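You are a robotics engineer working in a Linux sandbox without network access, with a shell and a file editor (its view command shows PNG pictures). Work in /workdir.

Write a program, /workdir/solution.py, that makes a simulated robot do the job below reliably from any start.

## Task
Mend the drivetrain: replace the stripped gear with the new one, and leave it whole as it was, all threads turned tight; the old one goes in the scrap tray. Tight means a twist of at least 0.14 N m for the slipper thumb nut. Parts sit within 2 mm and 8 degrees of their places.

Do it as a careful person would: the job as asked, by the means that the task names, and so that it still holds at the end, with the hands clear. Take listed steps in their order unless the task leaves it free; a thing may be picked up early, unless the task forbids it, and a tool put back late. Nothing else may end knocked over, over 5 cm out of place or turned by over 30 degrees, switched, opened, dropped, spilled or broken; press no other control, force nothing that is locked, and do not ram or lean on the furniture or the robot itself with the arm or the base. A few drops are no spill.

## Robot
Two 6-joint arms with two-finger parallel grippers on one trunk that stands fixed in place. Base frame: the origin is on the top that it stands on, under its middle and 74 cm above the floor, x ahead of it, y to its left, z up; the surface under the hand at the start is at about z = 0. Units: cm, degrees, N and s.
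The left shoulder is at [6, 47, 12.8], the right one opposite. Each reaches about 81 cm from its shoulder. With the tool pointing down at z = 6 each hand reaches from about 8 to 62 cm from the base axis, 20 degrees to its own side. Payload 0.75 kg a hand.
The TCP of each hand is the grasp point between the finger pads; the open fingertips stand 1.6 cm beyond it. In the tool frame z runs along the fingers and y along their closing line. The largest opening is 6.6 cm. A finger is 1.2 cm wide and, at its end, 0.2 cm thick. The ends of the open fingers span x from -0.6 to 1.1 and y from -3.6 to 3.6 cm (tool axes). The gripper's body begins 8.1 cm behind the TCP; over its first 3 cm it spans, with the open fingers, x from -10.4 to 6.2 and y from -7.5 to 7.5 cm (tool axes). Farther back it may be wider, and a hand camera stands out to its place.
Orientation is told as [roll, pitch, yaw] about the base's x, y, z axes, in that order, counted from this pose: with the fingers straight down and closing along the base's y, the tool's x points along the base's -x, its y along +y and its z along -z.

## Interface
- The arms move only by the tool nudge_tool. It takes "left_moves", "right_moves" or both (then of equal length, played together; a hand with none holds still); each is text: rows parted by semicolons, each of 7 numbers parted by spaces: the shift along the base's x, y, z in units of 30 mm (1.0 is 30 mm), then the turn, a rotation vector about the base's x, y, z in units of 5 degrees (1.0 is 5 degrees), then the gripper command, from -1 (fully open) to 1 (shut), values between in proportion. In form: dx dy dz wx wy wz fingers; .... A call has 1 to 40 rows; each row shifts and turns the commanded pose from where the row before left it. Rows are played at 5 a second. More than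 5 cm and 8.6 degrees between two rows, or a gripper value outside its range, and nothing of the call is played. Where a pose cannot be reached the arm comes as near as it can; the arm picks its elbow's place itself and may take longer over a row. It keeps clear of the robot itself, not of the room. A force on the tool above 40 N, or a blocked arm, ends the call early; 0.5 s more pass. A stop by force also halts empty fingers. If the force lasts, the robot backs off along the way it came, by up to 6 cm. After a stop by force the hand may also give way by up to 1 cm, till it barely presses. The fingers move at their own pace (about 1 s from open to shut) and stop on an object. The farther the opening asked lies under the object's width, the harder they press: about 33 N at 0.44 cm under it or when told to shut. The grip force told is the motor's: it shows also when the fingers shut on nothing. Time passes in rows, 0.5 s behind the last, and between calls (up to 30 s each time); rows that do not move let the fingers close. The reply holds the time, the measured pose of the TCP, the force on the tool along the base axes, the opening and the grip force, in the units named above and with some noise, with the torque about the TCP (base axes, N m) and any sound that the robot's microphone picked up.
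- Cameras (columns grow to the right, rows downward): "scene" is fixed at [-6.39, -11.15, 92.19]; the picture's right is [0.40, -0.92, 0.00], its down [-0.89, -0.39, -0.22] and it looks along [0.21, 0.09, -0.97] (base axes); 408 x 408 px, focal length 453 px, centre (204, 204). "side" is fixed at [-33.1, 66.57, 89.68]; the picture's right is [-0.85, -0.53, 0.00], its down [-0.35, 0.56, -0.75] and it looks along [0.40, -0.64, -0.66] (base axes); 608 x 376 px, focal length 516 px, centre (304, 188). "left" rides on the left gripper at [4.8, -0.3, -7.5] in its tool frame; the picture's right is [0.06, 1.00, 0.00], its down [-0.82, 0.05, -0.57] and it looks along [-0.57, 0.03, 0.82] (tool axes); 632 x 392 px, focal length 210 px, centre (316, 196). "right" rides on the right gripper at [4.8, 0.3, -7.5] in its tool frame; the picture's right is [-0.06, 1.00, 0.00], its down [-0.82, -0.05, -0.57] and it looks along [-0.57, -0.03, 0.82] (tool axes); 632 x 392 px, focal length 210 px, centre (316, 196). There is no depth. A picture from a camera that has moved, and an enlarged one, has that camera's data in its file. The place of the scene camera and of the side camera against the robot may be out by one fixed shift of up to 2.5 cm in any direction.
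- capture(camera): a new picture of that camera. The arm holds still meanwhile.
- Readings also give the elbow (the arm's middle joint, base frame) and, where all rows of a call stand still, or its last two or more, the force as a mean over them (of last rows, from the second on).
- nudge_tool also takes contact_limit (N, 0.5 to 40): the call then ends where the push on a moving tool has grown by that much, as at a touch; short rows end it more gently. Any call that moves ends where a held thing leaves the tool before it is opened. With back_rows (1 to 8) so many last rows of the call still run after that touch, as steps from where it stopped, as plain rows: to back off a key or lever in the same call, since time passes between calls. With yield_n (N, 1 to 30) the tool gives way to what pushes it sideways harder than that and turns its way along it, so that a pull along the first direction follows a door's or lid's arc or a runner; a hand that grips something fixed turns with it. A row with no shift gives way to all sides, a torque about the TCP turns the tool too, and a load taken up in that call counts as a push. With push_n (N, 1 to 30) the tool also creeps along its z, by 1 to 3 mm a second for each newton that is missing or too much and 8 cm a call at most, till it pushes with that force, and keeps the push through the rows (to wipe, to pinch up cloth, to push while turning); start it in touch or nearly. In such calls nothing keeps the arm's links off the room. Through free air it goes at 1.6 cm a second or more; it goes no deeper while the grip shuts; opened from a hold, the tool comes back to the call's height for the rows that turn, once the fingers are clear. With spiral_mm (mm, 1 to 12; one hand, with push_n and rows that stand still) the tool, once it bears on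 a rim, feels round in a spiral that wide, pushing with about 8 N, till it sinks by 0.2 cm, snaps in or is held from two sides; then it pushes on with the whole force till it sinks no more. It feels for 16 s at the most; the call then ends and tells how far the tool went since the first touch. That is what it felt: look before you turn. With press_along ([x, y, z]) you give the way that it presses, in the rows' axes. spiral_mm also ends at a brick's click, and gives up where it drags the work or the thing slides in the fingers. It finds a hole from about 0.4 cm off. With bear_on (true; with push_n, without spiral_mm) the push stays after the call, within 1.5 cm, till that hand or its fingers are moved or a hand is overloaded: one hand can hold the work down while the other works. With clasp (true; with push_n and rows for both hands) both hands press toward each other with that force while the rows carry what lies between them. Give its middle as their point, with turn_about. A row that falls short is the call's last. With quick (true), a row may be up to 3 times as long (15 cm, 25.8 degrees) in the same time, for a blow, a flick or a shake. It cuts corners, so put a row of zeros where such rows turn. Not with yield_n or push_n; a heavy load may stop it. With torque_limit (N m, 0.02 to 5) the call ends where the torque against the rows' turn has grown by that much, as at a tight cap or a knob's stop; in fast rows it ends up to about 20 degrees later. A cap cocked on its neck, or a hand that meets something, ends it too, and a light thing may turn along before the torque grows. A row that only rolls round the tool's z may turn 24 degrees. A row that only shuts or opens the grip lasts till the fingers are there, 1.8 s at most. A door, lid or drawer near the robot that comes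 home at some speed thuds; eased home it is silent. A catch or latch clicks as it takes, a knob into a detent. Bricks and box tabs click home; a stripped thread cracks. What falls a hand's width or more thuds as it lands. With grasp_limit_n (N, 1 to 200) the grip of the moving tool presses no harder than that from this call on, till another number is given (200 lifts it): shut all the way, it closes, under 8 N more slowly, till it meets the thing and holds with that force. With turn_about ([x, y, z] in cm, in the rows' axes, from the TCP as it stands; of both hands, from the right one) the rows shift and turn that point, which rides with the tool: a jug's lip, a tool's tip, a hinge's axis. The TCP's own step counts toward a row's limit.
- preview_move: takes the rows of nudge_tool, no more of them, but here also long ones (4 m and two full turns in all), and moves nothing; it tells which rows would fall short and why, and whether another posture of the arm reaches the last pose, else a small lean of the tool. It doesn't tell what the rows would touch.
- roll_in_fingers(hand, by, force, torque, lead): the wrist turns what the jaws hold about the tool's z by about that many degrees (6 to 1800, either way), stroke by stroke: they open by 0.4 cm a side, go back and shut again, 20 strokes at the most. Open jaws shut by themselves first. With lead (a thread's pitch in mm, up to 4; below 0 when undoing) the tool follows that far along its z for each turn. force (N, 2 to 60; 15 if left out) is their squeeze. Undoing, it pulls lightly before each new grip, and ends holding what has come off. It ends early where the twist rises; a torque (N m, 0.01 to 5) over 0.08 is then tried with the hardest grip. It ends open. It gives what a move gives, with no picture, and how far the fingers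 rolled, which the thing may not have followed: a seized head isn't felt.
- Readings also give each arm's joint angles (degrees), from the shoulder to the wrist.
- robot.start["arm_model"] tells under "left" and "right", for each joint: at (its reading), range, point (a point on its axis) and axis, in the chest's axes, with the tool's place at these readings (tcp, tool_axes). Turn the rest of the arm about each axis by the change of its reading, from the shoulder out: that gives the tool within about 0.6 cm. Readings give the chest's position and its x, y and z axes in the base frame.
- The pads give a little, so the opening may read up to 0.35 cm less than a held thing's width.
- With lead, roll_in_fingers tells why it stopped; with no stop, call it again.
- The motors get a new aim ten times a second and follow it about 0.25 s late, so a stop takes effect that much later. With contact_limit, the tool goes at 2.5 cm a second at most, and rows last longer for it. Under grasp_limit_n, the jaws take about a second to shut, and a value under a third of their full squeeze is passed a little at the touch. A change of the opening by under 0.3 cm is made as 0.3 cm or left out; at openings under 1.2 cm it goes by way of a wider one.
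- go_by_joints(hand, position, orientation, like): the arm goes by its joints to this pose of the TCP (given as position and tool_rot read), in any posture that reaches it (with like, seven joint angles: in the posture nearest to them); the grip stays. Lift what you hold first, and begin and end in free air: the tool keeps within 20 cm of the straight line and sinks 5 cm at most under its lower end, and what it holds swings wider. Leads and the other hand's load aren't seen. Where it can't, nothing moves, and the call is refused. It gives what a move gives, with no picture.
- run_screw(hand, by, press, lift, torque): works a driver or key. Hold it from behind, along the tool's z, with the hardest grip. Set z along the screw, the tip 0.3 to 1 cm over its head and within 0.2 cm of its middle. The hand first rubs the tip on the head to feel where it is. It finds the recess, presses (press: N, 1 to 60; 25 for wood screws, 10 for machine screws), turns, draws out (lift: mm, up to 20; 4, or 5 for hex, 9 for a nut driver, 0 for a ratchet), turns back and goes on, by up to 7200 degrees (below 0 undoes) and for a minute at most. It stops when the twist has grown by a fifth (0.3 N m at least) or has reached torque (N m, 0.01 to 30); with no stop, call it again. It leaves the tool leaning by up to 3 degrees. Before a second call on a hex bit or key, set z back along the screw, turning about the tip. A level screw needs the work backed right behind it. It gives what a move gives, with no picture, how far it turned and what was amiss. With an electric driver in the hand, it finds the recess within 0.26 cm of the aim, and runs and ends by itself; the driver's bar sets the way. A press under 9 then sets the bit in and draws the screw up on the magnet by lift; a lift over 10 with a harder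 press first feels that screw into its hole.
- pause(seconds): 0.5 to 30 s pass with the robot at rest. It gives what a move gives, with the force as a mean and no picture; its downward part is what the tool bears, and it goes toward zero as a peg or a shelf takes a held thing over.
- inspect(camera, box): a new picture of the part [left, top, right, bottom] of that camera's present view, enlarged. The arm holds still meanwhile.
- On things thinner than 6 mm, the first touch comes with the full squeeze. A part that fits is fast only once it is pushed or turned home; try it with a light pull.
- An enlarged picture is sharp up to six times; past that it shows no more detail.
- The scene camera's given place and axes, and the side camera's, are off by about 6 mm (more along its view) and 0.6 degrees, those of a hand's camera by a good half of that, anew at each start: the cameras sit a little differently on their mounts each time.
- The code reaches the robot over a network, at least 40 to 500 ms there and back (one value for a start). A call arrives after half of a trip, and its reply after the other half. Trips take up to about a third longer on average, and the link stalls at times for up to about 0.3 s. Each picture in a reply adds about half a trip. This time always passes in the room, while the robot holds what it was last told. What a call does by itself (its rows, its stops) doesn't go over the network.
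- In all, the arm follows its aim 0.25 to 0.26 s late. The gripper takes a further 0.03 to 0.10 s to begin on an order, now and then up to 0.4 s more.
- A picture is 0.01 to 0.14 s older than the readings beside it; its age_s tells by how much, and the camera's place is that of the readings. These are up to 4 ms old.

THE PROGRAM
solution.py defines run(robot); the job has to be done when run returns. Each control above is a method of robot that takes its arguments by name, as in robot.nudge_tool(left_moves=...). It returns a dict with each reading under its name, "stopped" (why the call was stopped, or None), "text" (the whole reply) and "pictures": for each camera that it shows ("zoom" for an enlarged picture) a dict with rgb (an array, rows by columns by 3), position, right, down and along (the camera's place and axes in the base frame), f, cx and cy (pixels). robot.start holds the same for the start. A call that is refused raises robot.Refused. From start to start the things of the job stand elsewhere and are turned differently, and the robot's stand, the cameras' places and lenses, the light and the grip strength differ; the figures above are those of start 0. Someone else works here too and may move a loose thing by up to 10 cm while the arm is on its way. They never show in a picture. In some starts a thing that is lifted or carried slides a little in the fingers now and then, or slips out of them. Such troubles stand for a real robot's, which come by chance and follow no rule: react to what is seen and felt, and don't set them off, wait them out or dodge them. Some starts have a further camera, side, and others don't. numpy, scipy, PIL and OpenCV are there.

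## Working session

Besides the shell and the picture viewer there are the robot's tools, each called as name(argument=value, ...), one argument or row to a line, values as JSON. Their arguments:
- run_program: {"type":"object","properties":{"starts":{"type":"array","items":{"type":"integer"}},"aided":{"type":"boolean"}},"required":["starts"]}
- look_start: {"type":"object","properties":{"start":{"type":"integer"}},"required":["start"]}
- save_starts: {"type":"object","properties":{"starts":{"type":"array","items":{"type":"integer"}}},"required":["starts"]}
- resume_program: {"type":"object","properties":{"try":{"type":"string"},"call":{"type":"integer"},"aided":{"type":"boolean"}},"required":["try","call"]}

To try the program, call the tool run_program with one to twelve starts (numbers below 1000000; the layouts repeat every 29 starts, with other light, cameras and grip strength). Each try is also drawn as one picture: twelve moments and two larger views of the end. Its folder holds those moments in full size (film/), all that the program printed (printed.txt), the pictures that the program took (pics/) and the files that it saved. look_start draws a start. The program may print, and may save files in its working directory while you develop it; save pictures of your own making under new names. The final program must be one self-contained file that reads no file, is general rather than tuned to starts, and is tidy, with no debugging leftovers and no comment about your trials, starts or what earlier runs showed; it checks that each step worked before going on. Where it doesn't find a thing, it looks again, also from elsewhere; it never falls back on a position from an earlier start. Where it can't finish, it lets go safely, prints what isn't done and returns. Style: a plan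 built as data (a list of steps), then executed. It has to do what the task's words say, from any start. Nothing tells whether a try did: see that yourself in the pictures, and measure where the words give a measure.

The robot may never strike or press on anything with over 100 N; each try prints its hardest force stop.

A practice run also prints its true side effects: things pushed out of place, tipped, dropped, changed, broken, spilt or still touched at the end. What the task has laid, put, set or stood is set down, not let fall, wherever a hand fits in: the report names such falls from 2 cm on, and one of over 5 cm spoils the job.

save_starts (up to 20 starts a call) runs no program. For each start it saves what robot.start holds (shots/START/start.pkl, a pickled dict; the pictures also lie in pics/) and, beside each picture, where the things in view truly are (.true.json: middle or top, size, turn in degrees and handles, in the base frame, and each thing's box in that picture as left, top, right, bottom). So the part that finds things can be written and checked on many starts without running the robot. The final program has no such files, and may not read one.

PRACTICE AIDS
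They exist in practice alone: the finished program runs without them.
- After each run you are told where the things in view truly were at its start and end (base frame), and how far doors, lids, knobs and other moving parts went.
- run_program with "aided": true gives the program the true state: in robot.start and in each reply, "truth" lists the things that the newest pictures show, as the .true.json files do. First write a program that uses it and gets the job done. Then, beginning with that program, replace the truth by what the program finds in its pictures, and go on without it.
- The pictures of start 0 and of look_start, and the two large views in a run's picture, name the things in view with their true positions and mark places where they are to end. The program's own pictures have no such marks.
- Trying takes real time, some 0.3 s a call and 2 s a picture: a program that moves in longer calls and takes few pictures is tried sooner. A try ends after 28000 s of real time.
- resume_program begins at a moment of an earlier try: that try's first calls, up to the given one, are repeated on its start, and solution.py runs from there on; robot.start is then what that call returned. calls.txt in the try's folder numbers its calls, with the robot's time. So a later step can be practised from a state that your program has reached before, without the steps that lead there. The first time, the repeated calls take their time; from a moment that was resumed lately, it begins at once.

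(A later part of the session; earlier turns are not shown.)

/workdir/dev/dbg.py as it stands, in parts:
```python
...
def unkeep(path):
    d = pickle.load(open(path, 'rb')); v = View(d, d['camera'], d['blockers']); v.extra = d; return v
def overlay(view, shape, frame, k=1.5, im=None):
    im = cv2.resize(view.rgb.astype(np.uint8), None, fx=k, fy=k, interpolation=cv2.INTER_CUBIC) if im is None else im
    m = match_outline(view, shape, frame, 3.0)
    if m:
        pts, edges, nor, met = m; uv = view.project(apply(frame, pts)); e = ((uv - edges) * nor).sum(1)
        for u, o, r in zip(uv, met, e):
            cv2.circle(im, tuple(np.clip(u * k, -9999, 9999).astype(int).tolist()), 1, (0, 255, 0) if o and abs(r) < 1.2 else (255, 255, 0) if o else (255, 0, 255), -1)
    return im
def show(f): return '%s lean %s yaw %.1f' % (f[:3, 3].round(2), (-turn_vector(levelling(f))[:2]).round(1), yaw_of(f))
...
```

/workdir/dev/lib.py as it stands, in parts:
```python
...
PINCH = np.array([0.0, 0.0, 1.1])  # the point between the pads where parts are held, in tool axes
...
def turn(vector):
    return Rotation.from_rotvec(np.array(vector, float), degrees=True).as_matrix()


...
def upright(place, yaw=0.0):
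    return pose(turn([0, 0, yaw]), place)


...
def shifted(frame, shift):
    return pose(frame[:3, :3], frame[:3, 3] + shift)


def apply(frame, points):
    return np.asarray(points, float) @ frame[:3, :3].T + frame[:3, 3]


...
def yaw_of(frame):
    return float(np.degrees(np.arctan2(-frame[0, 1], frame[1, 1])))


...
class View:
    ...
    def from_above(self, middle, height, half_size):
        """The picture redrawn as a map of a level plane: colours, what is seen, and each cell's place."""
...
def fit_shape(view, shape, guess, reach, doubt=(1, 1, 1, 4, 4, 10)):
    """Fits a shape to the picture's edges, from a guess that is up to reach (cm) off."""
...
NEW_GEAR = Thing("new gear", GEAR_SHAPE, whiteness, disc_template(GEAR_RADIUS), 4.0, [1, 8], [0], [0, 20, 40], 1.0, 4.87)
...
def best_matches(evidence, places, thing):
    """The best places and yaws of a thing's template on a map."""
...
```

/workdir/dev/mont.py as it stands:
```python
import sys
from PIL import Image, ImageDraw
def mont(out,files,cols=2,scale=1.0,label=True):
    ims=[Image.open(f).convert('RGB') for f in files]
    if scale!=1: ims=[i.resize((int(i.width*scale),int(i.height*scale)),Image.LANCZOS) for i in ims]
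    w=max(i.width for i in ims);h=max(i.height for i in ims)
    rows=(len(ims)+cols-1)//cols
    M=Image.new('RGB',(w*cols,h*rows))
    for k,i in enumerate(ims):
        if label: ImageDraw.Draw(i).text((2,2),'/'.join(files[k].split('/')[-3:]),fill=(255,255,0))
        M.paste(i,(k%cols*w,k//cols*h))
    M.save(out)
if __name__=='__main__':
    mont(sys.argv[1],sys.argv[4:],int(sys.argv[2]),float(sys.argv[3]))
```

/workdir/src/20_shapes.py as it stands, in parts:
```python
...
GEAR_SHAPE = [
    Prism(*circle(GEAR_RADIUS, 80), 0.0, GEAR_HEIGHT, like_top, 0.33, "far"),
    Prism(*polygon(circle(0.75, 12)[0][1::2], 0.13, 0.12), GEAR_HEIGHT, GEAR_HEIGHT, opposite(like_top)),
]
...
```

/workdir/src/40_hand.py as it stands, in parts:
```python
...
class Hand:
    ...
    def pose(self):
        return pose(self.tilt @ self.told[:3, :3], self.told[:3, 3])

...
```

run_program(
  starts=[0,21,5,10,16,1],
  aided=true,
)

```text
start 0: the program ran to its end; ended at 720 s after 480 calls; force stops 0; side effects: none; picture: runs/032_start0/film.png
truly, at the start (base frame, cm): motor unit middle [19.8, -2.2, 4.5], turned -69.0 degrees; new gear middle [18.2, 19.0, 1.9], turned -96.0 degrees; slipper thumb nut middle [19.3, -0.7, 9.2], turned -69.0 degrees; stripped gear middle [19.3, -0.7, 8.0], turned -69.0 degrees; scrap top [16.3, -24.1, 0.4], turned -67.0 degrees; leaflet middle [43.0, 0.1, 13.3], turned -78.0 degrees; spares board middle [15.7, 19.2, 1.0], turned -96.0 degrees; scrap tray middle [16.3, -24.1, 1.4], turned -67.0 degrees; orange phase lead middle [40.4, -45.9, 1.0]; orange bullet plug middle [49.6, -43.7, 1.3], turned -90.0 degrees; second lead board middle [42.8, -45.9, 0.4], turned -90.0 degrees; orange bullet plug middle [49.6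, -48.1, 1.3], turned -90.0 degrees; blue phase lead middle [40.4, 41.7, 1.0]; blue bullet plug middle [49.5, 39.5, 1.3], turned -90.0 degrees; blue bullet plug middle [49.5, 43.9, 1.3], turned -90.0 degrees; first lead board middle [42.8, 46.2, 0.4], turned -90.0 degrees
truly, at the end (base frame, cm): motor unit middle [19.8, -2.2, 4.5], turned -69.0 degrees; new gear middle [19.3, -0.8, 8.0], turned -69.0 degrees; slipper thumb nut middle [19.3, -0.7, 9.2], turned -8.0 degrees; stripped gear middle [15.9, -24.1, 0.9], turned -42.0 degrees; scrap top [16.3, -24.1, 0.4], turned -67.0 degrees; scrap tray middle [16.3, -24.1, 1.4], turned -67.0 degrees; spares board middle [15.7, 19.3, 1.0], turned -96.0 degrees; blue phase lead middle [40.4, 41.7, 1.0]; orange phase lead middle [40.4, -45.9, 1.0]; second lead board middle [42.8, -45.9, 0.4], turned -90.0 degrees; first lead board middle [42.8, 46.2, 0.4], turned -90.0 degrees; yellow phase lead middle [40.3, 50.7, 1.0]; blue bullet plug middle [49.5, 39.5, 1.3], turned -90.0 degrees; orange bullet plug middle [49.6, -43.7, 1.3], turned -90.0 degrees; blue bullet plug middle [49.5, 43.9, 1.3], turned -90.0 degrees; orange bullet plug middle [49.6, -48.1, 1.3], turned -90.0 degrees
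9.9 J1 66.4 F [ 8. 19.  3.] Mz 0.33 gap 2.08 sli[19.3, -0.7, 9.2] y0 t0
T 0.16 6 0.19 0.02 2.08
c473 t711 twist -8 r [18.735 -0.223 10.069] yaw -1.9 lean 19.9 J1 66.0 F [ 9. 19.  2.] Mz 0.42 gap 2.08 sli[19.3, -0.7, 9.2] y-7 t0
T 0.14 -2 0.28 0.13 2.08
c474 t712 twist -8 r [18.612 -0.188 10.088] yaw -10.2 lean 19.9 J1 65.9 F [ 8. 18.  1.] Mz 0.36 gap 2.08 sli[19.3, -0.7, 9.2] y-8 t0
T 0.12 -10 0.23 0.32 2.08
c475 t714 gap r [18.599 -0.266 10.089] yaw -11.4 lean 18.9 J1 65.8 F [ 7. 13.  1.] Mz 0.06 gap 4.09 
c476 t716 rise 3.00 r [18.659 -0.261 12.639] yaw -11.8 lean 18.9 J1 65.8 F [ 0.  0. -7.] Mz -0.08 gap 4.09 
  see v088 r motor unit [18.67 -0.24  0.38] lean [-0.  0.] yaw -69.6 share 0.97 151 tilt [-2.9 -1.8]
  see v089 r nut [18.69 -0.25  8.88] lean [-0.4 -0.4] yaw -109.8 share 1.00 61 tilt [-2.9 -1.8]
  SEEN nut on motor unit [0.014 0.012 8.497]
===== tighten_nut c478 t716 
   go r [ 22.  -32.   23.1] in 1.0 n 2  [ 0.04  0.08 -0.07 -0.2  -0.24  0.  ]
===== clear_hands c480 t720 
.........................................................................................................................................................................................................................................................................................................................................................................................................................................................................................................................................................................................................................................................................................................................................................................................................................................................................................................................................................................................................................................................................................................................................................................................................................................................................................................................................................................................................................................................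...................................................................................................

start 21: the program ran to its end; ended at 837 s after 576 calls; force stops 0; side effects: none; picture: runs/032_start21/film.png
truly, at the start (base frame, cm): motor unit middle [14.2, -1.4, 4.5], turned -69.0 degrees; new gear middle [13.2, 22.5, 1.9], turned -108.0 degrees; slipper thumb nut middle [13.7, 0.1, 9.2], turned -69.0 degrees; stripped gear middle [13.7, 0.1, 8.0], turned -69.0 degrees; scrap top [9.8, -25.2, 0.4], turned -87.0 degrees; leaflet middle [37.4, -4.8, 13.3], turned -90.0 degrees; spares board middle [10.8, 23.3, 1.0], turned -108.0 degrees; scrap tray middle [9.8, -25.2, 1.4], turned -87.0 degrees; blue bullet plug middle [44.5, 39.5, 1.3], turned -90.0 degrees; blue phase lead middle [35.4, 41.7, 1.0]; orange bullet plug middle [44.5, -43.7, 1.3], turned -90.0 degrees; orange phase lead middle [35.3, -45.9, 1.0]; second lead board middle [37.8, -45.9, 0.4], turned -90.0 degrees; blue bullet plug middle [44.5, 43.9, 1.3], turned -90.0 degrees; first lead board middle [37.8, 46.2, 0.4], turned -90.0 degrees; orange bullet plug middle [44.5, -48.1, 1.3], turned -90.0 degrees
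truly, at the end (base frame, cm): motor unit middle [14.2, -1.4, 4.5], turned -69.0 degrees; new gear middle [13.6, 0.1, 8.0], turned -69.0 degrees; slipper thumb nut middle [13.7, 0.1, 9.2], turned -22.0 degrees; stripped gear middle [9.1, -25.3, 0.9], turned -29.0 degrees; scrap top [9.8, -25.1, 0.4], turned -87.0 degrees; scrap tray middle [9.8, -25.1, 1.4], turned -87.0 degrees; spares board middle [10.8, 23.3, 1.0], turned -108.0 degrees; blue phase lead middle [35.4, 41.7, 1.0]; orange phase lead middle [35.3, -45.9, 1.0]; second lead board middle [37.8, -45.9, 0.4], turned -90.0 degrees; first lead board middle [37.8, 46.2, 0.4], turned -90.0 degrees; yellow phase lead middle [35.3, 50.7, 1.0]; blue bullet plug middle [44.5, 39.5, 1.3], turned -90.0 degrees; orange bullet plug middle [44.5, -43.7, 1.3], turned -90.0 degrees; blue bullet plug middle [44.5, 43.9, 1.3], turned -90.0 degrees; leaflet middle [37.4, -4.8, 13.3], turned -90.0 degrees
 -8 r [13.597  0.248  9.51 ] yaw -44.1 lean 24.0 J1 72.8 F [ 5. 15.  0.] Mz 0.42 gap 1.99 sli[13.7, 0.1, 9.2] y-15 t0
T 0.37 -45 0.30 0.12 1.99
c569 t828 twist -8 r [13.593  0.26   9.547] yaw -51.5 lean 24.0 J1 73.7 F [ 5. 14.  1.] Mz 0.47 gap 2.03 sli[13.7, 0.1, 9.2] y-22 t0
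T 0.35 -52 0.36 0.32 2.03
c570 t830 gap r [13.737  0.052  9.407] yaw -53.5 lean 21.5 J1 73.6 F [ 2.  6. -3.] Mz -0.04 gap 4.03 
c571 t832 rise 3.00 r [13.837  0.354 12.357] yaw -53.5 lean 21.6 J1 73.6 F [-0.  2. -8.] Mz -0.12 gap 4.03 
  see v100 r motor unit [13.61  0.27 -0.11] lean [-0. -0.] yaw -67.2 share 1.00 184 tilt [-0.7  2.1]
  see v101 r nut [13.64  0.23  8.36] lean [-1.6 -1.6] yaw -144.4 share 1.00 80 tilt [-0.7  2.1]
  SEEN nut on motor unit [0.049 0.014 8.47 ]
===== tighten_nut c573 t832 
c574 t833 rise 1.14 r [13.824  0.412 13.473] yaw -53.5 lean 22.4 J1 73.5 F [ 1.  1. -6.] Mz -0.12 gap 4.03 
   go r [ 22.  -32.   23.1] in 1.0 n 2  [ 0.02  0.04 -0.13  0.21 -0.24 -0.69]
===== clear_hands c576 t837 
............................................................................................................................................................................................................................................................................................................................................................................................................................................................................................................................................................................................................................................................................................................................................................................................................................................................................................................................................................................................................................................................................................................................................................................................................................................................................................................................................................................................................................................................................................................................................................

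start 5: the program ran to its end; ended at 770 s after 545 calls; force stops 0; side effects: none; picture: runs/032_start5/film.png
truly, at the start (base frame, cm): motor unit middle [15.3, -6.5, 4.5], turned -83.0 degrees; new gear middle [10.5, 14.8, 1.9], turned -92.0 degrees; slipper thumb nut middle [15.1, -4.9, 9.2], turned -83.0 degrees; stripped gear middle [15.1, -4.9, 8.0], turned -83.0 degrees; scrap top [12.7, -26.9, 0.4], turned -105.0 degrees; leaflet middle [36.0, -3.9, 13.3], turned -94.0 degrees; orange bullet plug middle [44.5, -48.7, 1.3], turned -90.0 degrees; orange phase lead middle [35.3, -50.9, 1.0]; second lead board middle [37.8, -50.9, 0.4], turned -90.0 degrees; orange bullet plug middle [44.5, -53.1, 1.3], turned -90.0 degrees; spares board middle [8.0, 14.9, 1.0], turned -92.0 degrees; scrap tray middle [12.7, -26.9, 1.4], turned -105.0 degrees; blue phase lead middle [35.4, 36.7, 1.0]
truly, at the end (base frame, cm): motor unit middle [15.3, -6.5, 4.5], turned -83.0 degrees; new gear middle [15.1, -4.9, 8.0], turned -84.0 degrees; slipper thumb nut middle [15.1, -5.0, 9.2], turned -9.0 degrees; stripped gear middle [11.3, -26.8, 0.9], turned -42.0 degrees; scrap top [12.6, -27.2, 0.4], turned -105.0 degrees; scrap tray middle [12.6, -27.2, 1.4], turned -105.0 degrees; blue phase lead middle [35.4, 36.7, 1.0]; first lead board middle [37.8, 41.2, 0.4], turned -90.0 degrees; yellow phase lead middle [35.3, 45.7, 1.0]; spares board middle [8.0, 14.9, 1.0], turned -92.0 degrees; orange phase lead middle [35.3, -50.9, 1.0]; yellow bullet plug middle [44.5, 43.5, 1.3], turned -90.0 degrees; second lead board middle [37.8, -50.9, 0.4], turned -90.0 degrees; leaflet middle [36.0, -3.9, 13.3], turned -94.0 degrees; yellow bullet plug middle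 [44.5, 47.9, 1.3], turned -90.0 degrees; orange bullet plug middle [44.5, -48.7, 1.3], turned -90.0 degrees
lean 18.6 J1 71.0 F [ 6. 17.  1.] Mz 0.27 gap 1.98 sli[15.1, -5.0, 9.2] y6 t0
T 0.11 22 0.10 0.00 1.98
c539 t762 twist -8 r [14.937 -4.635  9.805] yaw 14.9 lean 18.6 J1 70.5 F [ 7. 17.  1.] Mz 0.38 gap 1.98 sli[15.1, -5.0, 9.2] y-2 t0
T 0.09 14 0.22 0.02 1.98
c540 t763 twist -8 r [14.958 -4.636  9.825] yaw 7.2 lean 18.6 J1 69.9 F [ 6. 16.  0.] Mz 0.49 gap 1.98 sli[15.1, -5.0, 9.2] y-9 t0
T 0.07 6 0.33 0.16 1.98
c541 t764 gap r [14.929 -4.755  9.755] yaw 5.4 lean 18.2 J1 69.8 F [ 4. 14. -0.] Mz 0.14 gap 4.07 
c542 t766 rise 3.00 r [14.99  -4.527 12.824] yaw 4.9 lean 18.0 J1 69.8 F [ 0.  2. -6.] Mz -0.09 gap 4.07 
  see v097 r motor unit [14.77 -4.7   0.09] lean [0. 0.] yaw -84.7 share 0.97 156 tilt [-1.3 -0.4]
  see v098 r nut [14.76 -4.69  8.61] lean [-0.1  0.2] yaw -107.3 share 1.00 68 tilt [-1.3 -0.4]
  SEEN nut on motor unit [-0.011 -0.006  8.514]
===== tighten_nut c544 t766 
   go r [ 22.  -32.   23.1] in 1.0 n 1  [ 0.05 -0.25 -0.85 -0.91 -1.04 -0.69]
===== clear_hands c545 t770 
............................................................................................................................................................................................................................................................................................................................................................................................................................................................................................................................................................................................................................................................................................................................................................................................................................................................................................................................................................................................................................................................................................................................................................................................................................................................................................................................................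................................................................................................................................................................................................................

start 10: the program ran to its end; ended at 728 s after 524 calls; force stops 0; side effects: none; picture: runs/032_start10/film.png
truly, at the start (base frame, cm): motor unit middle [15.2, -5.7, 4.5], turned -114.0 degrees; new gear middle [18.1, 22.2, 1.9], turned -94.0 degrees; slipper thumb nut middle [15.9, -4.3, 9.2], turned -114.0 degrees; stripped gear middle [15.9, -4.3, 8.0], turned -114.0 degrees; scrap top [14.2, -25.8, 0.4], turned -104.0 degrees; leaflet middle [41.8, 1.6, 13.3], turned -73.0 degrees; scrap tray middle [14.2, -25.8, 1.4], turned -104.0 degrees; orange phase lead middle [40.3, -45.9, 1.0]; second lead board middle [42.8, -45.9, 0.4], turned -90.0 degrees; orange bullet plug middle [49.5, -43.7, 1.3], turned -90.0 degrees; spares board middle [15.6, 22.4, 1.0], turned -94.0 degrees; orange bullet plug middle [49.5, -48.1, 1.3], turned -90.0 degrees; blue phase lead middle [40.4, 41.7, 1.0]; blue bullet plug middle [49.5, 39.5, 1.3], turned -90.0 degrees
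truly, at the end (base frame, cm): motor unit middle [15.2, -5.7, 4.5], turned -114.0 degrees; new gear middle [15.8, -4.3, 8.0], turned -114.0 degrees; slipper thumb nut middle [15.9, -4.3, 9.2], turned -30.0 degrees; stripped gear middle [13.6, -26.2, 0.9], turned -160.0 degrees; scrap top [14.0, -26.3, 0.4], turned -104.0 degrees; scrap tray middle [14.0, -26.3, 1.4], turned -104.0 degrees; spares board middle [15.6, 22.4, 1.0], turned -94.0 degrees; blue phase lead middle [40.4, 41.7, 1.0]; orange phase lead middle [40.3, -45.9, 1.0]; second lead board middle [42.8, -45.9, 0.4], turned -90.0 degrees; first lead board middle [42.8, 46.2, 0.4], turned -90.0 degrees; yellow phase lead middle [40.3, 50.7, 1.0]; blue bullet plug middle [49.5, 39.5, 1.3], turned -90.0 degrees; orange bullet plug middle [49.5, -43.7, 1.3], turned -90.0 degrees; blue bullet plug middle [49.5, 43.9, 1.3], turned -90.0 degrees; orange bullet plug middle [49.5, -48.1, 1.3], turned -90.0 degrees
 F [ 6. 18. -0.] Mz 0.29 gap 2.04 sli[15.9, -4.3, 9.2] y-16 t0
T 0.12 -10 0.16 0.01 2.04
c517 t719 twist -8 r [15.877 -4.39   9.841] yaw -17.4 lean 20.3 J1 67.8 F [ 8. 17.  0.] Mz 0.41 gap 2.08 sli[15.9, -4.3, 9.2] y-24 t0
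T 0.10 -18 0.29 0.09 2.08
c518 t721 twist -9 r [15.913 -4.4    9.839] yaw -25.6 lean 20.3 J1 68.0 F [ 7. 16. -1.] Mz 0.43 gap 2.08 sli[15.9, -4.3, 9.2] y-30 t0
T 0.08 -26 0.32 0.29 2.08
c519 t722 gap r [16.087 -4.477  9.928] yaw -27.4 lean 18.7 J1 67.7 F [ 5. 13. -3.] Mz -0.05 gap 4.08 
c520 t724 rise 3.00 r [16.193 -4.434 12.878] yaw -27.5 lean 18.7 J1 67.6 F [ 0.  1. -6.] Mz -0.12 gap 4.08 
  see v097 r motor unit [15.92 -4.42  0.22] lean [0. 0.] yaw -116.8 share 0.99 163 tilt [ 0.7 -1.5]
  see v098 r nut [15.94 -4.43  8.74] lean [-0.9 -0.8] yaw -173.1 share 1.00 66 tilt [ 0.7 -1.5]
  SEEN nut on motor unit [-0.005  0.022  8.523]
===== tighten_nut c522 t724 
   go r [ 22.  -32.   23.1] in 1.0 n 2  [ 0.05  0.07  0.   -0.26 -0.19  0.02]
===== clear_hands c524 t728 
............................................................................................................................................................................................................................................................................................................................................................................................................................................................................................................................................................................................................................................................................................................................................................................................................................................................................................................................................................................................................................................................................................................................................................................................................................................................................................................................................................................................................................................................................................................................................................

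start 16: the program ran to its end; ended at 1020 s after 621 calls; force stops 0; side effects: none; picture: runs/032_start16/film.png
truly, at the start (base frame, cm): motor unit middle [22.8, -1.6, 4.5], turned -87.0 degrees; new gear middle [18.1, 22.4, 1.9], turned -105.0 degrees; slipper thumb nut middle [22.7, 0.0, 9.2], turned -87.0 degrees; stripped gear middle [22.7, 0.0, 8.0], turned -87.0 degrees; scrap top [13.0, -23.5, 0.4], turned -84.0 degrees; leaflet middle [42.6, 0.6, 13.3], turned -85.0 degrees; spares board middle [15.7, 23.1, 1.0], turned -105.0 degrees; scrap tray middle [13.0, -23.5, 1.4], turned -84.0 degrees; blue phase lead middle [40.4, 41.7, 1.0]; blue bullet plug middle [49.5, 39.5, 1.3], turned -90.0 degrees; first lead board middle [42.8, 46.2, 0.4], turned -90.0 degrees; blue bullet plug middle [49.5, 43.9, 1.3], turned -90.0 degrees; orange phase lead middle [40.4, -45.9, 1.0]; orange bullet plug middle [49.6, -43.7, 1.3], turned -90.0 degrees; second lead board middle [42.8, -45.9, 0.4], turned -90.0 degrees; yellow phase lead middle [40.3, 50.7, 1.0]
truly, at the end (base frame, cm): motor unit middle [22.8, -1.8, 4.5], turned -87.0 degrees; new gear middle [22.7, -0.2, 8.0], turned -86.0 degrees; slipper thumb nut middle [22.7, -0.2, 9.2], turned -92.0 degrees; stripped gear middle [12.6, -23.6, 0.9], turned -25.0 degrees; scrap top [13.0, -23.5, 0.4], turned -84.0 degrees; spares board middle [15.7, 23.1, 1.0], turned -105.0 degrees; scrap tray middle [13.0, -23.5, 1.4], turned -84.0 degrees; blue phase lead middle [40.4, 41.7, 1.0]; orange phase lead middle [40.4, -45.9, 1.0]; second lead board middle [42.8, -45.9, 0.4], turned -90.0 degrees; first lead board middle [42.8, 46.2, 0.4], turned -90.0 degrees; yellow phase lead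 middle [40.3, 50.7, 1.0]; orange bullet plug middle [49.6, -43.7, 1.3], turned -90.0 degrees; blue bullet plug middle [49.5, 39.5, 1.3], turned -90.0 degrees; blue bullet plug middle [49.5, 43.9, 1.3], turned -90.0 degrees; orange bullet plug middle [49.6, -48.1, 1.3], turned -90.0 degrees
[ 9. 14. -0.] Mz 0.31 gap 1.95 sli[22.7, -0.2, 9.2] y-78 t0
T -0.16 -11 0.18 0.04 1.95
c614 t1009 twist -8 r [22.826 -0.763 10.318] yaw -18.6 lean 19.7 J1 60.6 F [ 9. 16. -0.] Mz 0.4 gap 1.95 sli[22.7, -0.2, 9.2] y-85 t0
T -0.19 -19 0.28 0.14 1.95
c615 t1010 twist -8 r [22.818 -0.76  10.287] yaw -26.2 lean 19.7 J1 60.6 F [ 9. 17. -0.] Mz 0.5 gap 1.95 sli[22.7, -0.2, 9.2] y-92 t0
T -0.21 -27 0.39 0.32 1.95
c616 t1012 gap r [22.909 -0.777 10.337] yaw -28.2 lean 18.6 J1 60.4 F [ 4.  9. -4.] Mz -0.06 gap 4.05 
c617 t1014 rise 3.00 r [23.153 -0.514 13.427] yaw -28.6 lean 18.5 J1 60.4 F [ 1.  2. -6.] Mz -0.06 gap 4.05 
  see v114 r motor unit [22.77 -0.79  0.63] lean [0. 0.] yaw -86.1 share 0.99 164 tilt [-1.1 -3.8]
  see v115 r nut [22.78 -0.81  9.12] lean [-0.2 -0.7] yaw -117.7 share 1.00 63 tilt [-1.1 -3.8]
  SEEN nut on motor unit [0.022 0.007 8.489]
===== tighten_nut c619 t1014 
   go r [ 22.  -32.   23.1] in 1.0 n 2  [ 0.17  0.11 -0.11  0.25 -0.22 -0.25]
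===== clear_hands c621 t1020 
............................................................................................................................................................................................................................................................................................................................................................................................................................................................................................................................................................................................................................................................................................................................................................................................................................................................................................................................................................................................................................................................................................................................................................................................................................................................................................................................................................................................................................................................................................................................................................

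start 1: the program ran to its end; ended at 996 s after 597 calls; force stops 0; side effects: none; picture: runs/032_start1/film.png
truly, at the start (base frame, cm): motor unit middle [18.5, -1.9, 4.5], turned -109.0 degrees; new gear middle [16.5, 20.3, 1.9], turned -94.0 degrees; slipper thumb nut middle [19.0, -0.4, 9.2], turned -109.0 degrees; stripped gear middle [19.0, -0.4, 8.0], turned -109.0 degrees; scrap top [12.5, -26.3, 0.4], turned -102.0 degrees; leaflet middle [39.6, -1.0, 13.3], turned -92.0 degrees; spares board middle [14.0, 20.5, 1.0], turned -94.0 degrees; scrap tray middle [12.5, -26.3, 1.4], turned -102.0 degrees; blue phase lead middle [40.4, 41.7, 1.0]; orange phase lead middle [40.3, -45.9, 1.0]; blue bullet plug middle [49.5, 39.5, 1.3], turned -90.0 degrees; second lead board middle [42.8, -45.9, 0.4], turned -90.0 degrees; blue bullet plug middle [49.5, 43.9, 1.3], turned -90.0 degrees; first lead board middle [42.8, 46.2, 0.4], turned -90.0 degrees
truly, at the end (base frame, cm): motor unit middle [18.5, -1.9, 4.5], turned -109.0 degrees; new gear middle [19.0, -0.4, 8.0], turned -106.0 degrees; slipper thumb nut middle [19.0, -0.4, 9.2], turned -24.0 degrees; stripped gear middle [12.2, -26.2, 0.9], turned -134.0 degrees; scrap top [12.3, -25.8, 0.4], turned -102.0 degrees; scrap tray middle [12.3, -25.8, 1.4], turned -102.0 degrees; spares board middle [14.0, 20.5, 1.0], turned -94.0 degrees; blue phase lead middle [40.4, 41.7, 1.0]; orange phase lead middle [40.3, -45.9, 1.0]; first lead board middle [42.8, 46.2, 0.4], turned -90.0 degrees; second lead board middle [42.8, -45.9, 0.4], turned -90.0 degrees; yellow phase lead middle [40.3, 50.7, 1.0]; blue bullet plug middle [49.5, 39.5, 1.3], turned -90.0 degrees; blue bullet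 plug middle [49.5, 43.9, 1.3], turned -90.0 degrees; orange bullet plug middle [49.5, -43.7, 1.3], turned -90.0 degrees; leaflet middle [39.6, -1.0, 13.3], turned -92.0 degrees
aw -120.2 gap 2.04
c589 t983 twist -8 r [18.945 -0.054  9.036] yaw 3.7 lean 20.3 J1 68.6 F [ 8. 18.  2.] Mz 0.24 gap 1.95 
T -0.45 2 0.09 0.25 1.95
c590 t985 twist -9 r [18.911 -0.064  9.024] yaw -4.6 lean 20.3 J1 68.4 F [ 8. 17.  1.] Mz 0.41 gap 1.94 sli[19.0, -0.4, 9.2] y-24 t0
T -0.47 -5 0.27 0.22 1.94
c591 t986 gap r [18.929 -0.043  8.985] yaw -6.5 lean 19.8 J1 68.3 F [ 6. 17. -0.] Mz 0.11 gap 4.04 
c592 t988 rise 3.00 r [19.164  0.082 11.893] yaw -6.3 lean 19.5 J1 68.2 F [-0.  1. -6.] Mz -0.05 gap 4.04 
  see v105 r motor unit [19.1  -0.01 -0.68] lean [-0.  0.] yaw -110.2 share 0.99 165 tilt [1.5 4.3]
  see v106 r nut [19.1  -0.01  7.84] lean [-0.1  0.1] yaw -125.0 share 1.00 62 tilt [1.5 4.3]
  SEEN nut on motor unit [-0.002 -0.003  8.518]
===== tighten_nut c594 t988 
c595 t991 rise 1.61 r [19.196  0.138 13.542] yaw -6.6 lean 19.4 J1 68.2 F [ 1.  2. -6.] Mz -0.04 gap 4.04 
   go r [ 22.  -32.   23.1] in 1.0 n 2  [-0.08 -0.06  0.1   0.66 -0.53  0.13]
===== clear_hands c597 t996 
.......................................................................................................................................................................................................................................................................................................................................................................................................................................................................................................................................................................................................................................................................................................................................................................................................................................................................................................................................................................................................................................................................................................................................................................................................................................................................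.....................................................................................................................................................................................................................................................................................
```

```bash
cd /workdir; cat > dev/sum.sh <<'E'
#!/bin/bash
# sum.sh run-number: retries, odd events, final torque steps
for d in runs/$1_start*; do echo "--- $d"; grep -E "Trying|GAVE|Traceback|Error|NONE|NOT SEEN|FAILED|SEEN [ns][et]|Not done|!!" $d/printed.txt | grep -v "left the tool" | cut -c1-170 | head -${2:-14}
echo "sinks: $(grep -c sank $d/printed.txt)  T: $(grep '^T ' $d/printed.txt | tail -5 | cut -d' ' -f4 | tr '\n' ' ')  max idle strain: $(grep '^T ' $d/printed.txt | head -n -6 | cut -d' ' -f5 | sort -g | tail -1)"; done
E
chmod +x dev/sum.sh; dev/sum.sh 032; grep -B1 -E '^T ' runs/032_start1/printed.txt | tail -24 | cut -c1-160;  grep -B1 -E '^T ' runs/032_start0/printed.txt | tail -12 | cut -c1-160
```

```text
--- runs/032_start0
  SEEN stripped gear on scrap tray [0.165 0.328 0.237]
  SEEN new gear on motor unit [-0.007 -0.011  7.544]
sinks: 4  T: 0.05 0.10 0.19 0.28 0.23   max idle strain: 0.00
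--- runs/032_start1
  SEEN stripped gear on scrap tray [-0.436  0.055  0.225]
  SEEN new gear on motor unit [-0.001 -0.036  7.527]
   go r [19.7  0.  11.5] in 0.048 n 6 FAILED [ 0.05  0.03 -0.02 -0.07 -0.26 -0.  ]
sinks: 5  T: 0.13 0.14 0.24 0.09 0.27   max idle strain: 0.00
--- runs/032_start10
  SEEN stripped gear on scrap tray [0.047 0.347 0.157]
   go l [16.1 -4.2 10.4] in 0.048 n 6 FAILED [ 0.12  0.06 -0.15  0.09 -0.55 -0.2 ]
  SEEN new gear on motor unit [ 0.034 -0.02   7.541]
   go r [16.2 -4.2 11.5] in 0.048 n 6 FAILED [-0.02 -0.1  -0.15 -0.46 -0.5  -0.03]
sinks: 5  T: 0.03 0.09 0.16 0.29 0.32   max idle strain: 0.00
--- runs/032_start16
  SEEN stripped gear on scrap tray [-0.072  0.351  0.214]
  see v044 l new gear NONE tilt [-5.1  5.7]
  see v045 l new gear NONE tilt [-6.2  4.5]
  see v046 l new gear NONE tilt [-6.2  4.6]
  see v049 l new gear WIDE NONE tilt [-6.2  4.5]
  see v051 l new gear WIDE NONE tilt [-5.2  5.7]
   go l [18.3 23.2  2.6] in 0.08 n 6 FAILED [-0.12  0.05 -0.24  0.16  0.05 -0.03]
  SEEN new gear on motor unit [-0.027  0.031  7.524]
sinks: 4  T: 0.09 0.11 0.18 0.28 0.39   max idle strain: 0.00
--- runs/032_start21
  SEEN stripped gear on scrap tray [-0.141  0.678  0.273]
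  LOAD NOT SEEN v049 new gear [ 0.02 -0.04 -0.78] lean [-0.6  1.5] yaw -23.3 share 0.90 104 gap 4.87 
  SEEN new gear on motor unit [ 0.023 -0.021  7.559]
sinks: 5  T: 0.07 0.12 0.17 0.30 0.36   max idle strain: 0.00
--- runs/032_start5
  SEEN stripped gear on scrap tray [0.054 1.319 0.25 ]
  SEEN new gear on motor unit [-0.034 -0.01   7.543]
   go r [15.  -4.5 11.2] in 0.048 n 6 FAILED [ 0.05  0.03 -0.03 -0.18 -0.32 -0.  ]
   go r [15.  -4.5 11.3] in 0.048 n 6 FAILED [-0.04 -0.12 -0.24 -0.29  0.11 -0.32]
sinks: 5  T: 0.05 0.05 0.10 0.22 0.33   max idle strain: 0.00
T -0.24 -21 -0.00 0.00 1.95
c575 t963 twist -7 r [19.136 -0.133  9.092] yaw -28.4 lean 20.4 J1 67.9 F [ 6. 13.  1.] Mz 0.14 gap 1.94 sli[19.0, -0.4, 9.2] y39 t0
T -0.26 -28 0.04 0.00 1.94
c576 t964 twist -8 r [19.124 -0.146  9.13 ] yaw -36.3 lean 20.4 J1 68.2 F [ 5. 13.  1.] Mz 0.11 gap 1.94 sli[19.0, -0.4, 9.2] y31 t0
T -0.28 -36 0.02 0.00 1.94
c577 t966 twist -8 r [19.09  -0.136  9.169] yaw -43.8 lean 20.4 J1 68.7 F [5. 9. 0.] Mz 0.06 gap 1.94 sli[19.0, -0.4, 9.2] y24 t0
T -0.30 -44 -0.01 0.00 1.94
c578 t967 twist -8 r [19.075 -0.119  9.188] yaw -51.5 lean 20.4 J1 69.3 F [ 4. 12.  2.] Mz 0.02 gap 1.94 sli[19.0, -0.4, 9.2] y16 t0
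T -0.32 -52 -0.04 0.00 1.94
c579 t968 twist -8 r [19.045 -0.102  9.246] yaw -59.6 lean 20.4 J1 70.3 F [ 4. 11.  2.] Mz 0.04 gap 1.94 sli[19.0, -0.4, 9.2] y9 t0
T -0.35 -59 -0.00 0.00 1.94
c580 t970 twist -7 r [18.996 -0.067  9.314] yaw -66.6 lean 20.4 J1 71.2 F [ 5. 10.  2.] Mz 0.09 gap 1.94 sli[19.0, -0.4, 9.2] y2 t0
T -0.37 -67 0.06 0.00 1.94
c581 t971 twist -8 r [18.986 -0.024  9.363] yaw -74.5 lean 20.4 J1 72.3 F [ 3. 12.  3.] Mz 0.14 gap 1.94 sli[19.0, -0.4, 9.2] y-6 t0
T -0.39 -75 0.13 0.00 1.94
c582 t972 twist -8 r [18.946  0.023  9.432] yaw -82.0 lean 20.4 J1 73.5 F [ 3. 12.  3.] Mz 0.14 gap 1.94 sli[19.0, -0.4, 9.2] y-13 t0
T -0.41 -82 0.14 0.05 1.94
c583 t974 twist -8 r [18.907  0.101  9.481] yaw -89.6 lean 20.4 J1 74.9 F [ 3. 12.  3.] Mz 0.23 gap 1.95 sli[19.0, -0.4, 9.2] y-20 t0
T -0.43 -90 0.24 0.10 1.95
--
c589 t983 twist -8 r [18.945 -0.054  9.036] yaw 3.7 lean 20.3 J1 68.6 F [ 8. 18.  2.] Mz 0.24 gap 1.95 
T -0.45 2 0.09 0.25 1.95
c590 t985 twist -9 r [18.911 -0.064  9.024] yaw -4.6 lean 20.3 J1 68.4 F [ 8. 17.  1.] Mz 0.41 gap 1.94 sli[19.0, -0.4, 9.2] y-24 t0
T -0.47 -5 0.27 0.22 1.94
T 0.23 -90 0.03 0.00 1.95
--
c470 t707 twist -8 r [18.669 -0.251  9.934] yaw 22.9 lean 19.9 J1 67.7 F [ 9. 21.  2.] Mz 0.19 gap 2.08 sli[19.3, -0.7, 9.2] y16 t0
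T 0.21 22 0.05 0.00 2.08
c471 t708 twist -9 r [18.694 -0.229  9.973] yaw 14.1 lean 19.9 J1 66.9 F [ 8. 20.  3.] Mz 0.24 gap 2.08 sli[19.3, -0.7, 9.2] y7 t0
T 0.19 14 0.10 0.00 2.08
c472 t709 twist -8 r [18.719 -0.228 10.042] yaw 6.3 lean 19.9 J1 66.4 F [ 8. 19.  3.] Mz 0.33 gap 2.08 sli[19.3, -0.7, 9.2] y0 t0
T 0.16 6 0.19 0.02 2.08
c473 t711 twist -8 r [18.735 -0.223 10.069] yaw -1.9 lean 19.9 J1 66.0 F [ 9. 19.  2.] Mz 0.42 gap 2.08 sli[19.3, -0.7, 9.2] y-7 t0
T 0.14 -2 0.28 0.13 2.08
c474 t712 twist -8 r [18.612 -0.188 10.088] yaw -10.2 lean 19.9 J1 65.9 F [ 8. 18.  1.] Mz 0.36 gap 2.08 sli[19.3, -0.7, 9.2] y-8 t0
T 0.12 -10 0.23 0.32 2.08
```

```bash
cd /workdir; python3 dev/mont.py dev/m.png 3 0.7 runs/032_start16/v04[4-9]*.jpg runs/032_start16/v05[01]*.jpg runs/032_start21/v049*.jpg; sed -n '/===== scrap_old_gear/,/grasp new/p' runs/032_start16/printed.txt | grep -v "  go" | cut -c1-170
```

```text
===== scrap_old_gear c241 t442 
  see v043 l motor unit WIDE [23.22  0.24 -1.12] lean [0. 0.] yaw -88.5 share 1.00 192 tilt [-5.4  5.4]
c247 t452 gap l [21.006  3.817 21.083] yaw 0.6 lean 25.5 J1 62.5 F [ 2. -2. -4.] Mz 0.05 gap 6.6 
  see v044 l new gear NONE tilt [-5.1  5.7]
  see v045 l new gear NONE tilt [-6.2  4.5]
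  see v046 l new gear NONE tilt [-6.2  4.6]
  see v047 l new gear [18.52 23.65  1.31] lean [-0.2  0. ] yaw 9.7 share 1.00 83 tilt [-7.4  2. ]
  grip [18.5 23.7  2. ] 70 20 ease 0.30
  see v049 l new gear WIDE NONE tilt [-6.2  4.5]
  see v051 l new gear WIDE NONE tilt [-5.2  5.7]
  see v053 l new gear WIDE [19.23 23.12  0.74] lean [ 0.1 -0. ] yaw 11.5 share 1.00 98 tilt [-6.2  4.5]
  grip [19.2 23.1  1.4] 71 20 ease 0.30
  see v054 l new gear [18.92 23.06  0.78] lean [-0.3  0.1] yaw 10.6 share 1.00 116 tilt [-6.1  4.7]
  see v056 l new gear WIDE [18.29 22.95  0.96] lean [-0.1  0.4] yaw 7.7 share 1.00 116 tilt [-6.2  4.6]
  see v057 l new gear [18.17 22.83  0.9 ] lean [-1.2  1.6] yaw 7.3 share 0.99 115 tilt [-6.   4.8]
  see v058 l new gear [18.07 22.79  0.88] lean [-1.1  1.8] yaw 7.0 share 0.98 114 tilt [-6.   4.8]
c279 t496 gap l [18.278 22.863  1.857] yaw 71.0 lean 20.1 J1 56.0 F [-0. -1. -1.] Mz 0.0 gap 4.9 new[18.3, 22.4, 1.9] y-106 t0
  grasp new gear [-0.14  0.18 -0.98] lean [1.3 1.6] yaw -64.0 gap 4.9
```

View /workdir/dev/m.png

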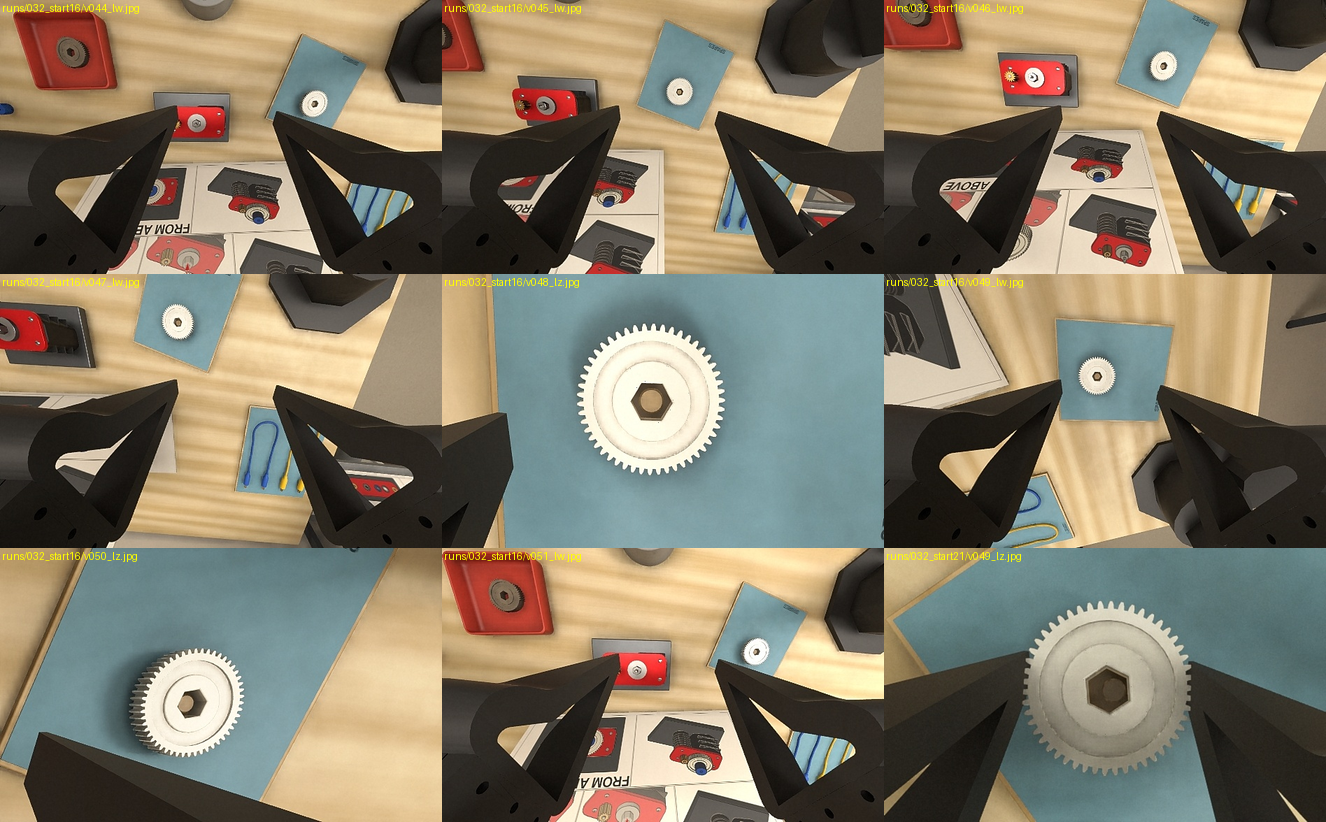

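```bash
cd /workdir; cat > dev/t5.py <<'E'
from ds import *
for n in ('044_lw','045_lw','046_lw','049_lw','051_lw'):
    view=unkeep('runs/032_start16/v%s.pkl'%n); thing=NEW_GEAR; middle=apply(view.extra['tool'],PINCH)
    rgb, seen, places = view.from_above(middle, 2, 24)
    evidence = np.clip(thing.evidence(rgb, np.percentile(view.rgb[::8, ::8, 0], 80)), 0, 1) * seen
    print(n)
    for place,yaw in best_matches(evidence,places,thing):
        g=upright([*place,1]); d=(1,1,1,1,1,20); f=fit_shape(view,thing.shape,fit_shape(view,thing.shape,g,1.0,d).pose,.33,d)
        print('  ',place.round(1),show(f.pose),round(f.share,2),f.count)
v=unkeep('runs/032_start21/v049_lz.pkl'); v.blockers=[]; tool=v.extra['tool']
g=shifted(pose(turn([0,0,yaw_of(tool)]))@pose(turn([0,0,-23.3]),[0.02,-0.04,-0.78]),apply(tool,PINCH))
f=fit_shape(v,GEAR_SHAPE,g,0.4,d); print(f.share,show(g),show(f.pose)); f=fit_shape(v,GEAR_SHAPE,f.pose,0.13,d); print(f.share,show(f.pose))
cv2.imwrite('dev/m.png',overlay(v,GEAR_SHAPE,f.pose,1.5)[...,::-1])
E
python3 dev/t5.py
```

```text
044_lw
   [42.6 20.4] [42.58 20.4   1.  ] lean [-0. -0.] yaw -0.0 0.0 0
   [33.3 15.7] [32.7  15.7   0.87] lean [0.1 0.1] yaw 3.5 0.33 21
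   [42.3  4.7] [41.04  5.02  0.56] lean [-0.  0.] yaw -13.2 0.16 13
045_lw
   [33.9 18.4] [33.82 18.3   0.88] lean [0.1 0. ] yaw 0.5 0.11 9
   [43.6 19.1] [44.22 19.82  1.39] lean [-0. -0.] yaw 1.2 0.16 13
   [43.9 16.1] [45.11 16.1   2.44] lean [-0.   0.1] yaw 0.6 0.16 13
046_lw
   [40.6  3.1] [40.63  3.07  1.  ] lean [-0. -0.] yaw -0.0 0.0 0
   [48.9 24.8] [49.34 25.09  0.94] lean [0.2 0.1] yaw 9.8 0.27 21
   [23.4 -1.9] [23.44 -2.74  0.72] lean [-0. -0.] yaw -11.2 0.38 31
049_lw
   [40.2 16.9] [39.98 16.23  2.94] lean [0.1 0.1] yaw 1.8 0.09 6
   [32.9 17.9] [32.91 17.86  1.  ] lean [-0. -0.] yaw -0.0 0.0 0
   [32.4 14.4] [31.86 14.19  0.93] lean [-0.1  0.2] yaw -0.1 0.19 15
051_lw
   [43.1 21. ] [43.14 20.98  1.  ] lean [-0. -0.] yaw -0.0 0.0 0
   [33.6 16. ] [32.71 16.33  1.03] lean [ 0.1 -0. ] yaw 2.3 0.17 10
   [20.4 25.5] [19.76 24.65  1.69] lean [ 0.4 -0.2] yaw 17.0 0.14 11
0.6120689655172413 [13.38 22.36  3.32] lean [-0. -0.] yaw 12.6 [13.36 22.41  3.34] lean [-0.  0.] yaw 7.3
0.603448275862069 [13.36 22.4   3.34] lean [-0.2  0.4] yaw 17.1
```

View /workdir/dev/m.png

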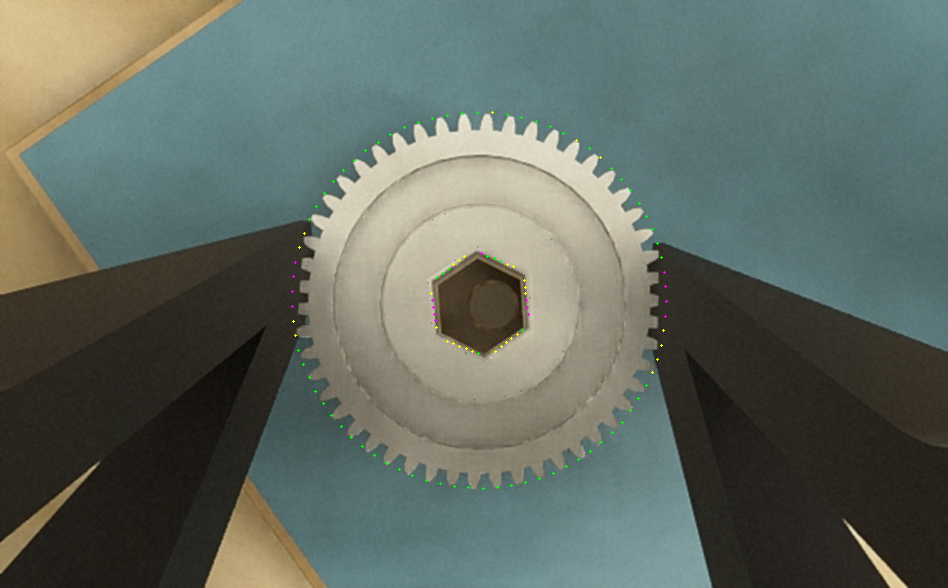

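```bash
cd /workdir; sed -n '/===== scrap_old_gear/,/sank/p' runs/032_start21/printed.txt | grep -v "  go" | grep -v step| cut -c1-170
```

```text
===== scrap_old_gear c246 t388 
  see v043 l motor unit [13.87  0.42  0.27] lean [0. 0.] yaw -68.4 share 1.00 238 tilt [-0.4 -1.3]
c251 t396 gap l [21.039  3.944 20.971] yaw -0.0 lean 19.1 J1 62.6 F [ 2. -4. -5.] Mz 0.06 gap 6.61 
  see v044 l new gear [13.33 22.9   1.62] lean [ 0.2 -0.5] yaw 11.9 share 1.00 80 tilt [-0.4 -1.3]
  grip [13.3 22.9  2.3] 36 32 ease 0.30
  see v045 l new gear [13.22 22.63  1.74] lean [ 0.1 -0.6] yaw 12.7 share 0.93 108 tilt [-0.1 -1.3]
  see v046 l new gear [13.24 22.54  1.75] lean [-0.3 -0. ] yaw 12.7 share 0.87 101 tilt [-0.1 -1.3]
  see v047 l new gear [13.22 22.53  1.73] lean [-0.8  1.3] yaw 12.9 share 0.85 99 tilt [-0.1 -1.3]
  see v048 l new gear [13.24 22.5   1.68] lean [-1.2  1. ] yaw 12.5 share 0.90 104 tilt [-0.1 -1.3]
c263 t408 gap l [13.204 22.515  2.465] yaw 35.8 lean 31.8 J1 47.4 F [ 2. -4. -0.] Mz 0.15 gap 4.87 new[13.2, 22.6, 1.9] y-108 t0
  grasp new gear [ 0.02 -0.03 -0.78] lean [-0.4  1.6] yaw -23.3 gap 4.87
c264 t409 rise 1.50 l [13.338 22.383  4.104] yaw 35.9 lean 30.2 J1 47.3 F [-0. -1. -8.] Mz 0.19 gap 4.87 new[13.3, 22.4, 3.5] y-108 t0
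  LOAD NOT SEEN v049 new gear [ 0.02 -0.04 -0.78] lean [-0.6  1.5] yaw -23.3 share 0.90 104 gap 4.87 
  grip [13.9  0.4  8.8] 75 30 ease 0.30
c266 t412 rise 9.40 l [13.468 22.323 13.144] yaw 35.9 lean 30.2 J1 47.2 F [ 0. -1. -7.] Mz 0.17 gap 4.87 new[13.5, 22.2, 12.1] y-107 t1
  see v050 l motor unit [13.77  0.36  0.21] lean [-0.  0.] yaw -68.2 share 1.00 134 tilt [-0.3 -1.7]
  load v051 new gear [ 0.1   0.   -1.25] lean [ 0.2 -1.8] yaw -23.4 share 0.66 76 gap 4.87 new[15.1, 5.2, 11.8] y-68 t2
  load v052 new gear [ 0.05  0.01 -1.25] lean [0.2 0.9] yaw -22.6 share 0.74 86 gap 4.87 new[13.6, 0.0, 10.2] y-68 t0
  see v053 l motor unit [13.84  0.31  0.21] lean [ 0. -0.] yaw -68.2 share 1.00 120 tilt [-0.4 -1.7]
  load v054 new gear [ 0.07  0.   -1.25] lean [-0.  -0.3] yaw -22.3 share 0.83 96 gap 4.87 new[13.7, 0.1, 9.2] y-68 t1
  see v055 l motor unit [13.82  0.32  0.21] lean [-0.  0.] yaw -68.2 share 0.99 136 tilt [-0.4 -1.7]
c293 t436 sank True in 11 l [13.804  0.229  9.037] yaw 74.4 lean 30.0 J1 73.4 F [-2.  5.  2.] Mz 0.12 gap 4.87 
```

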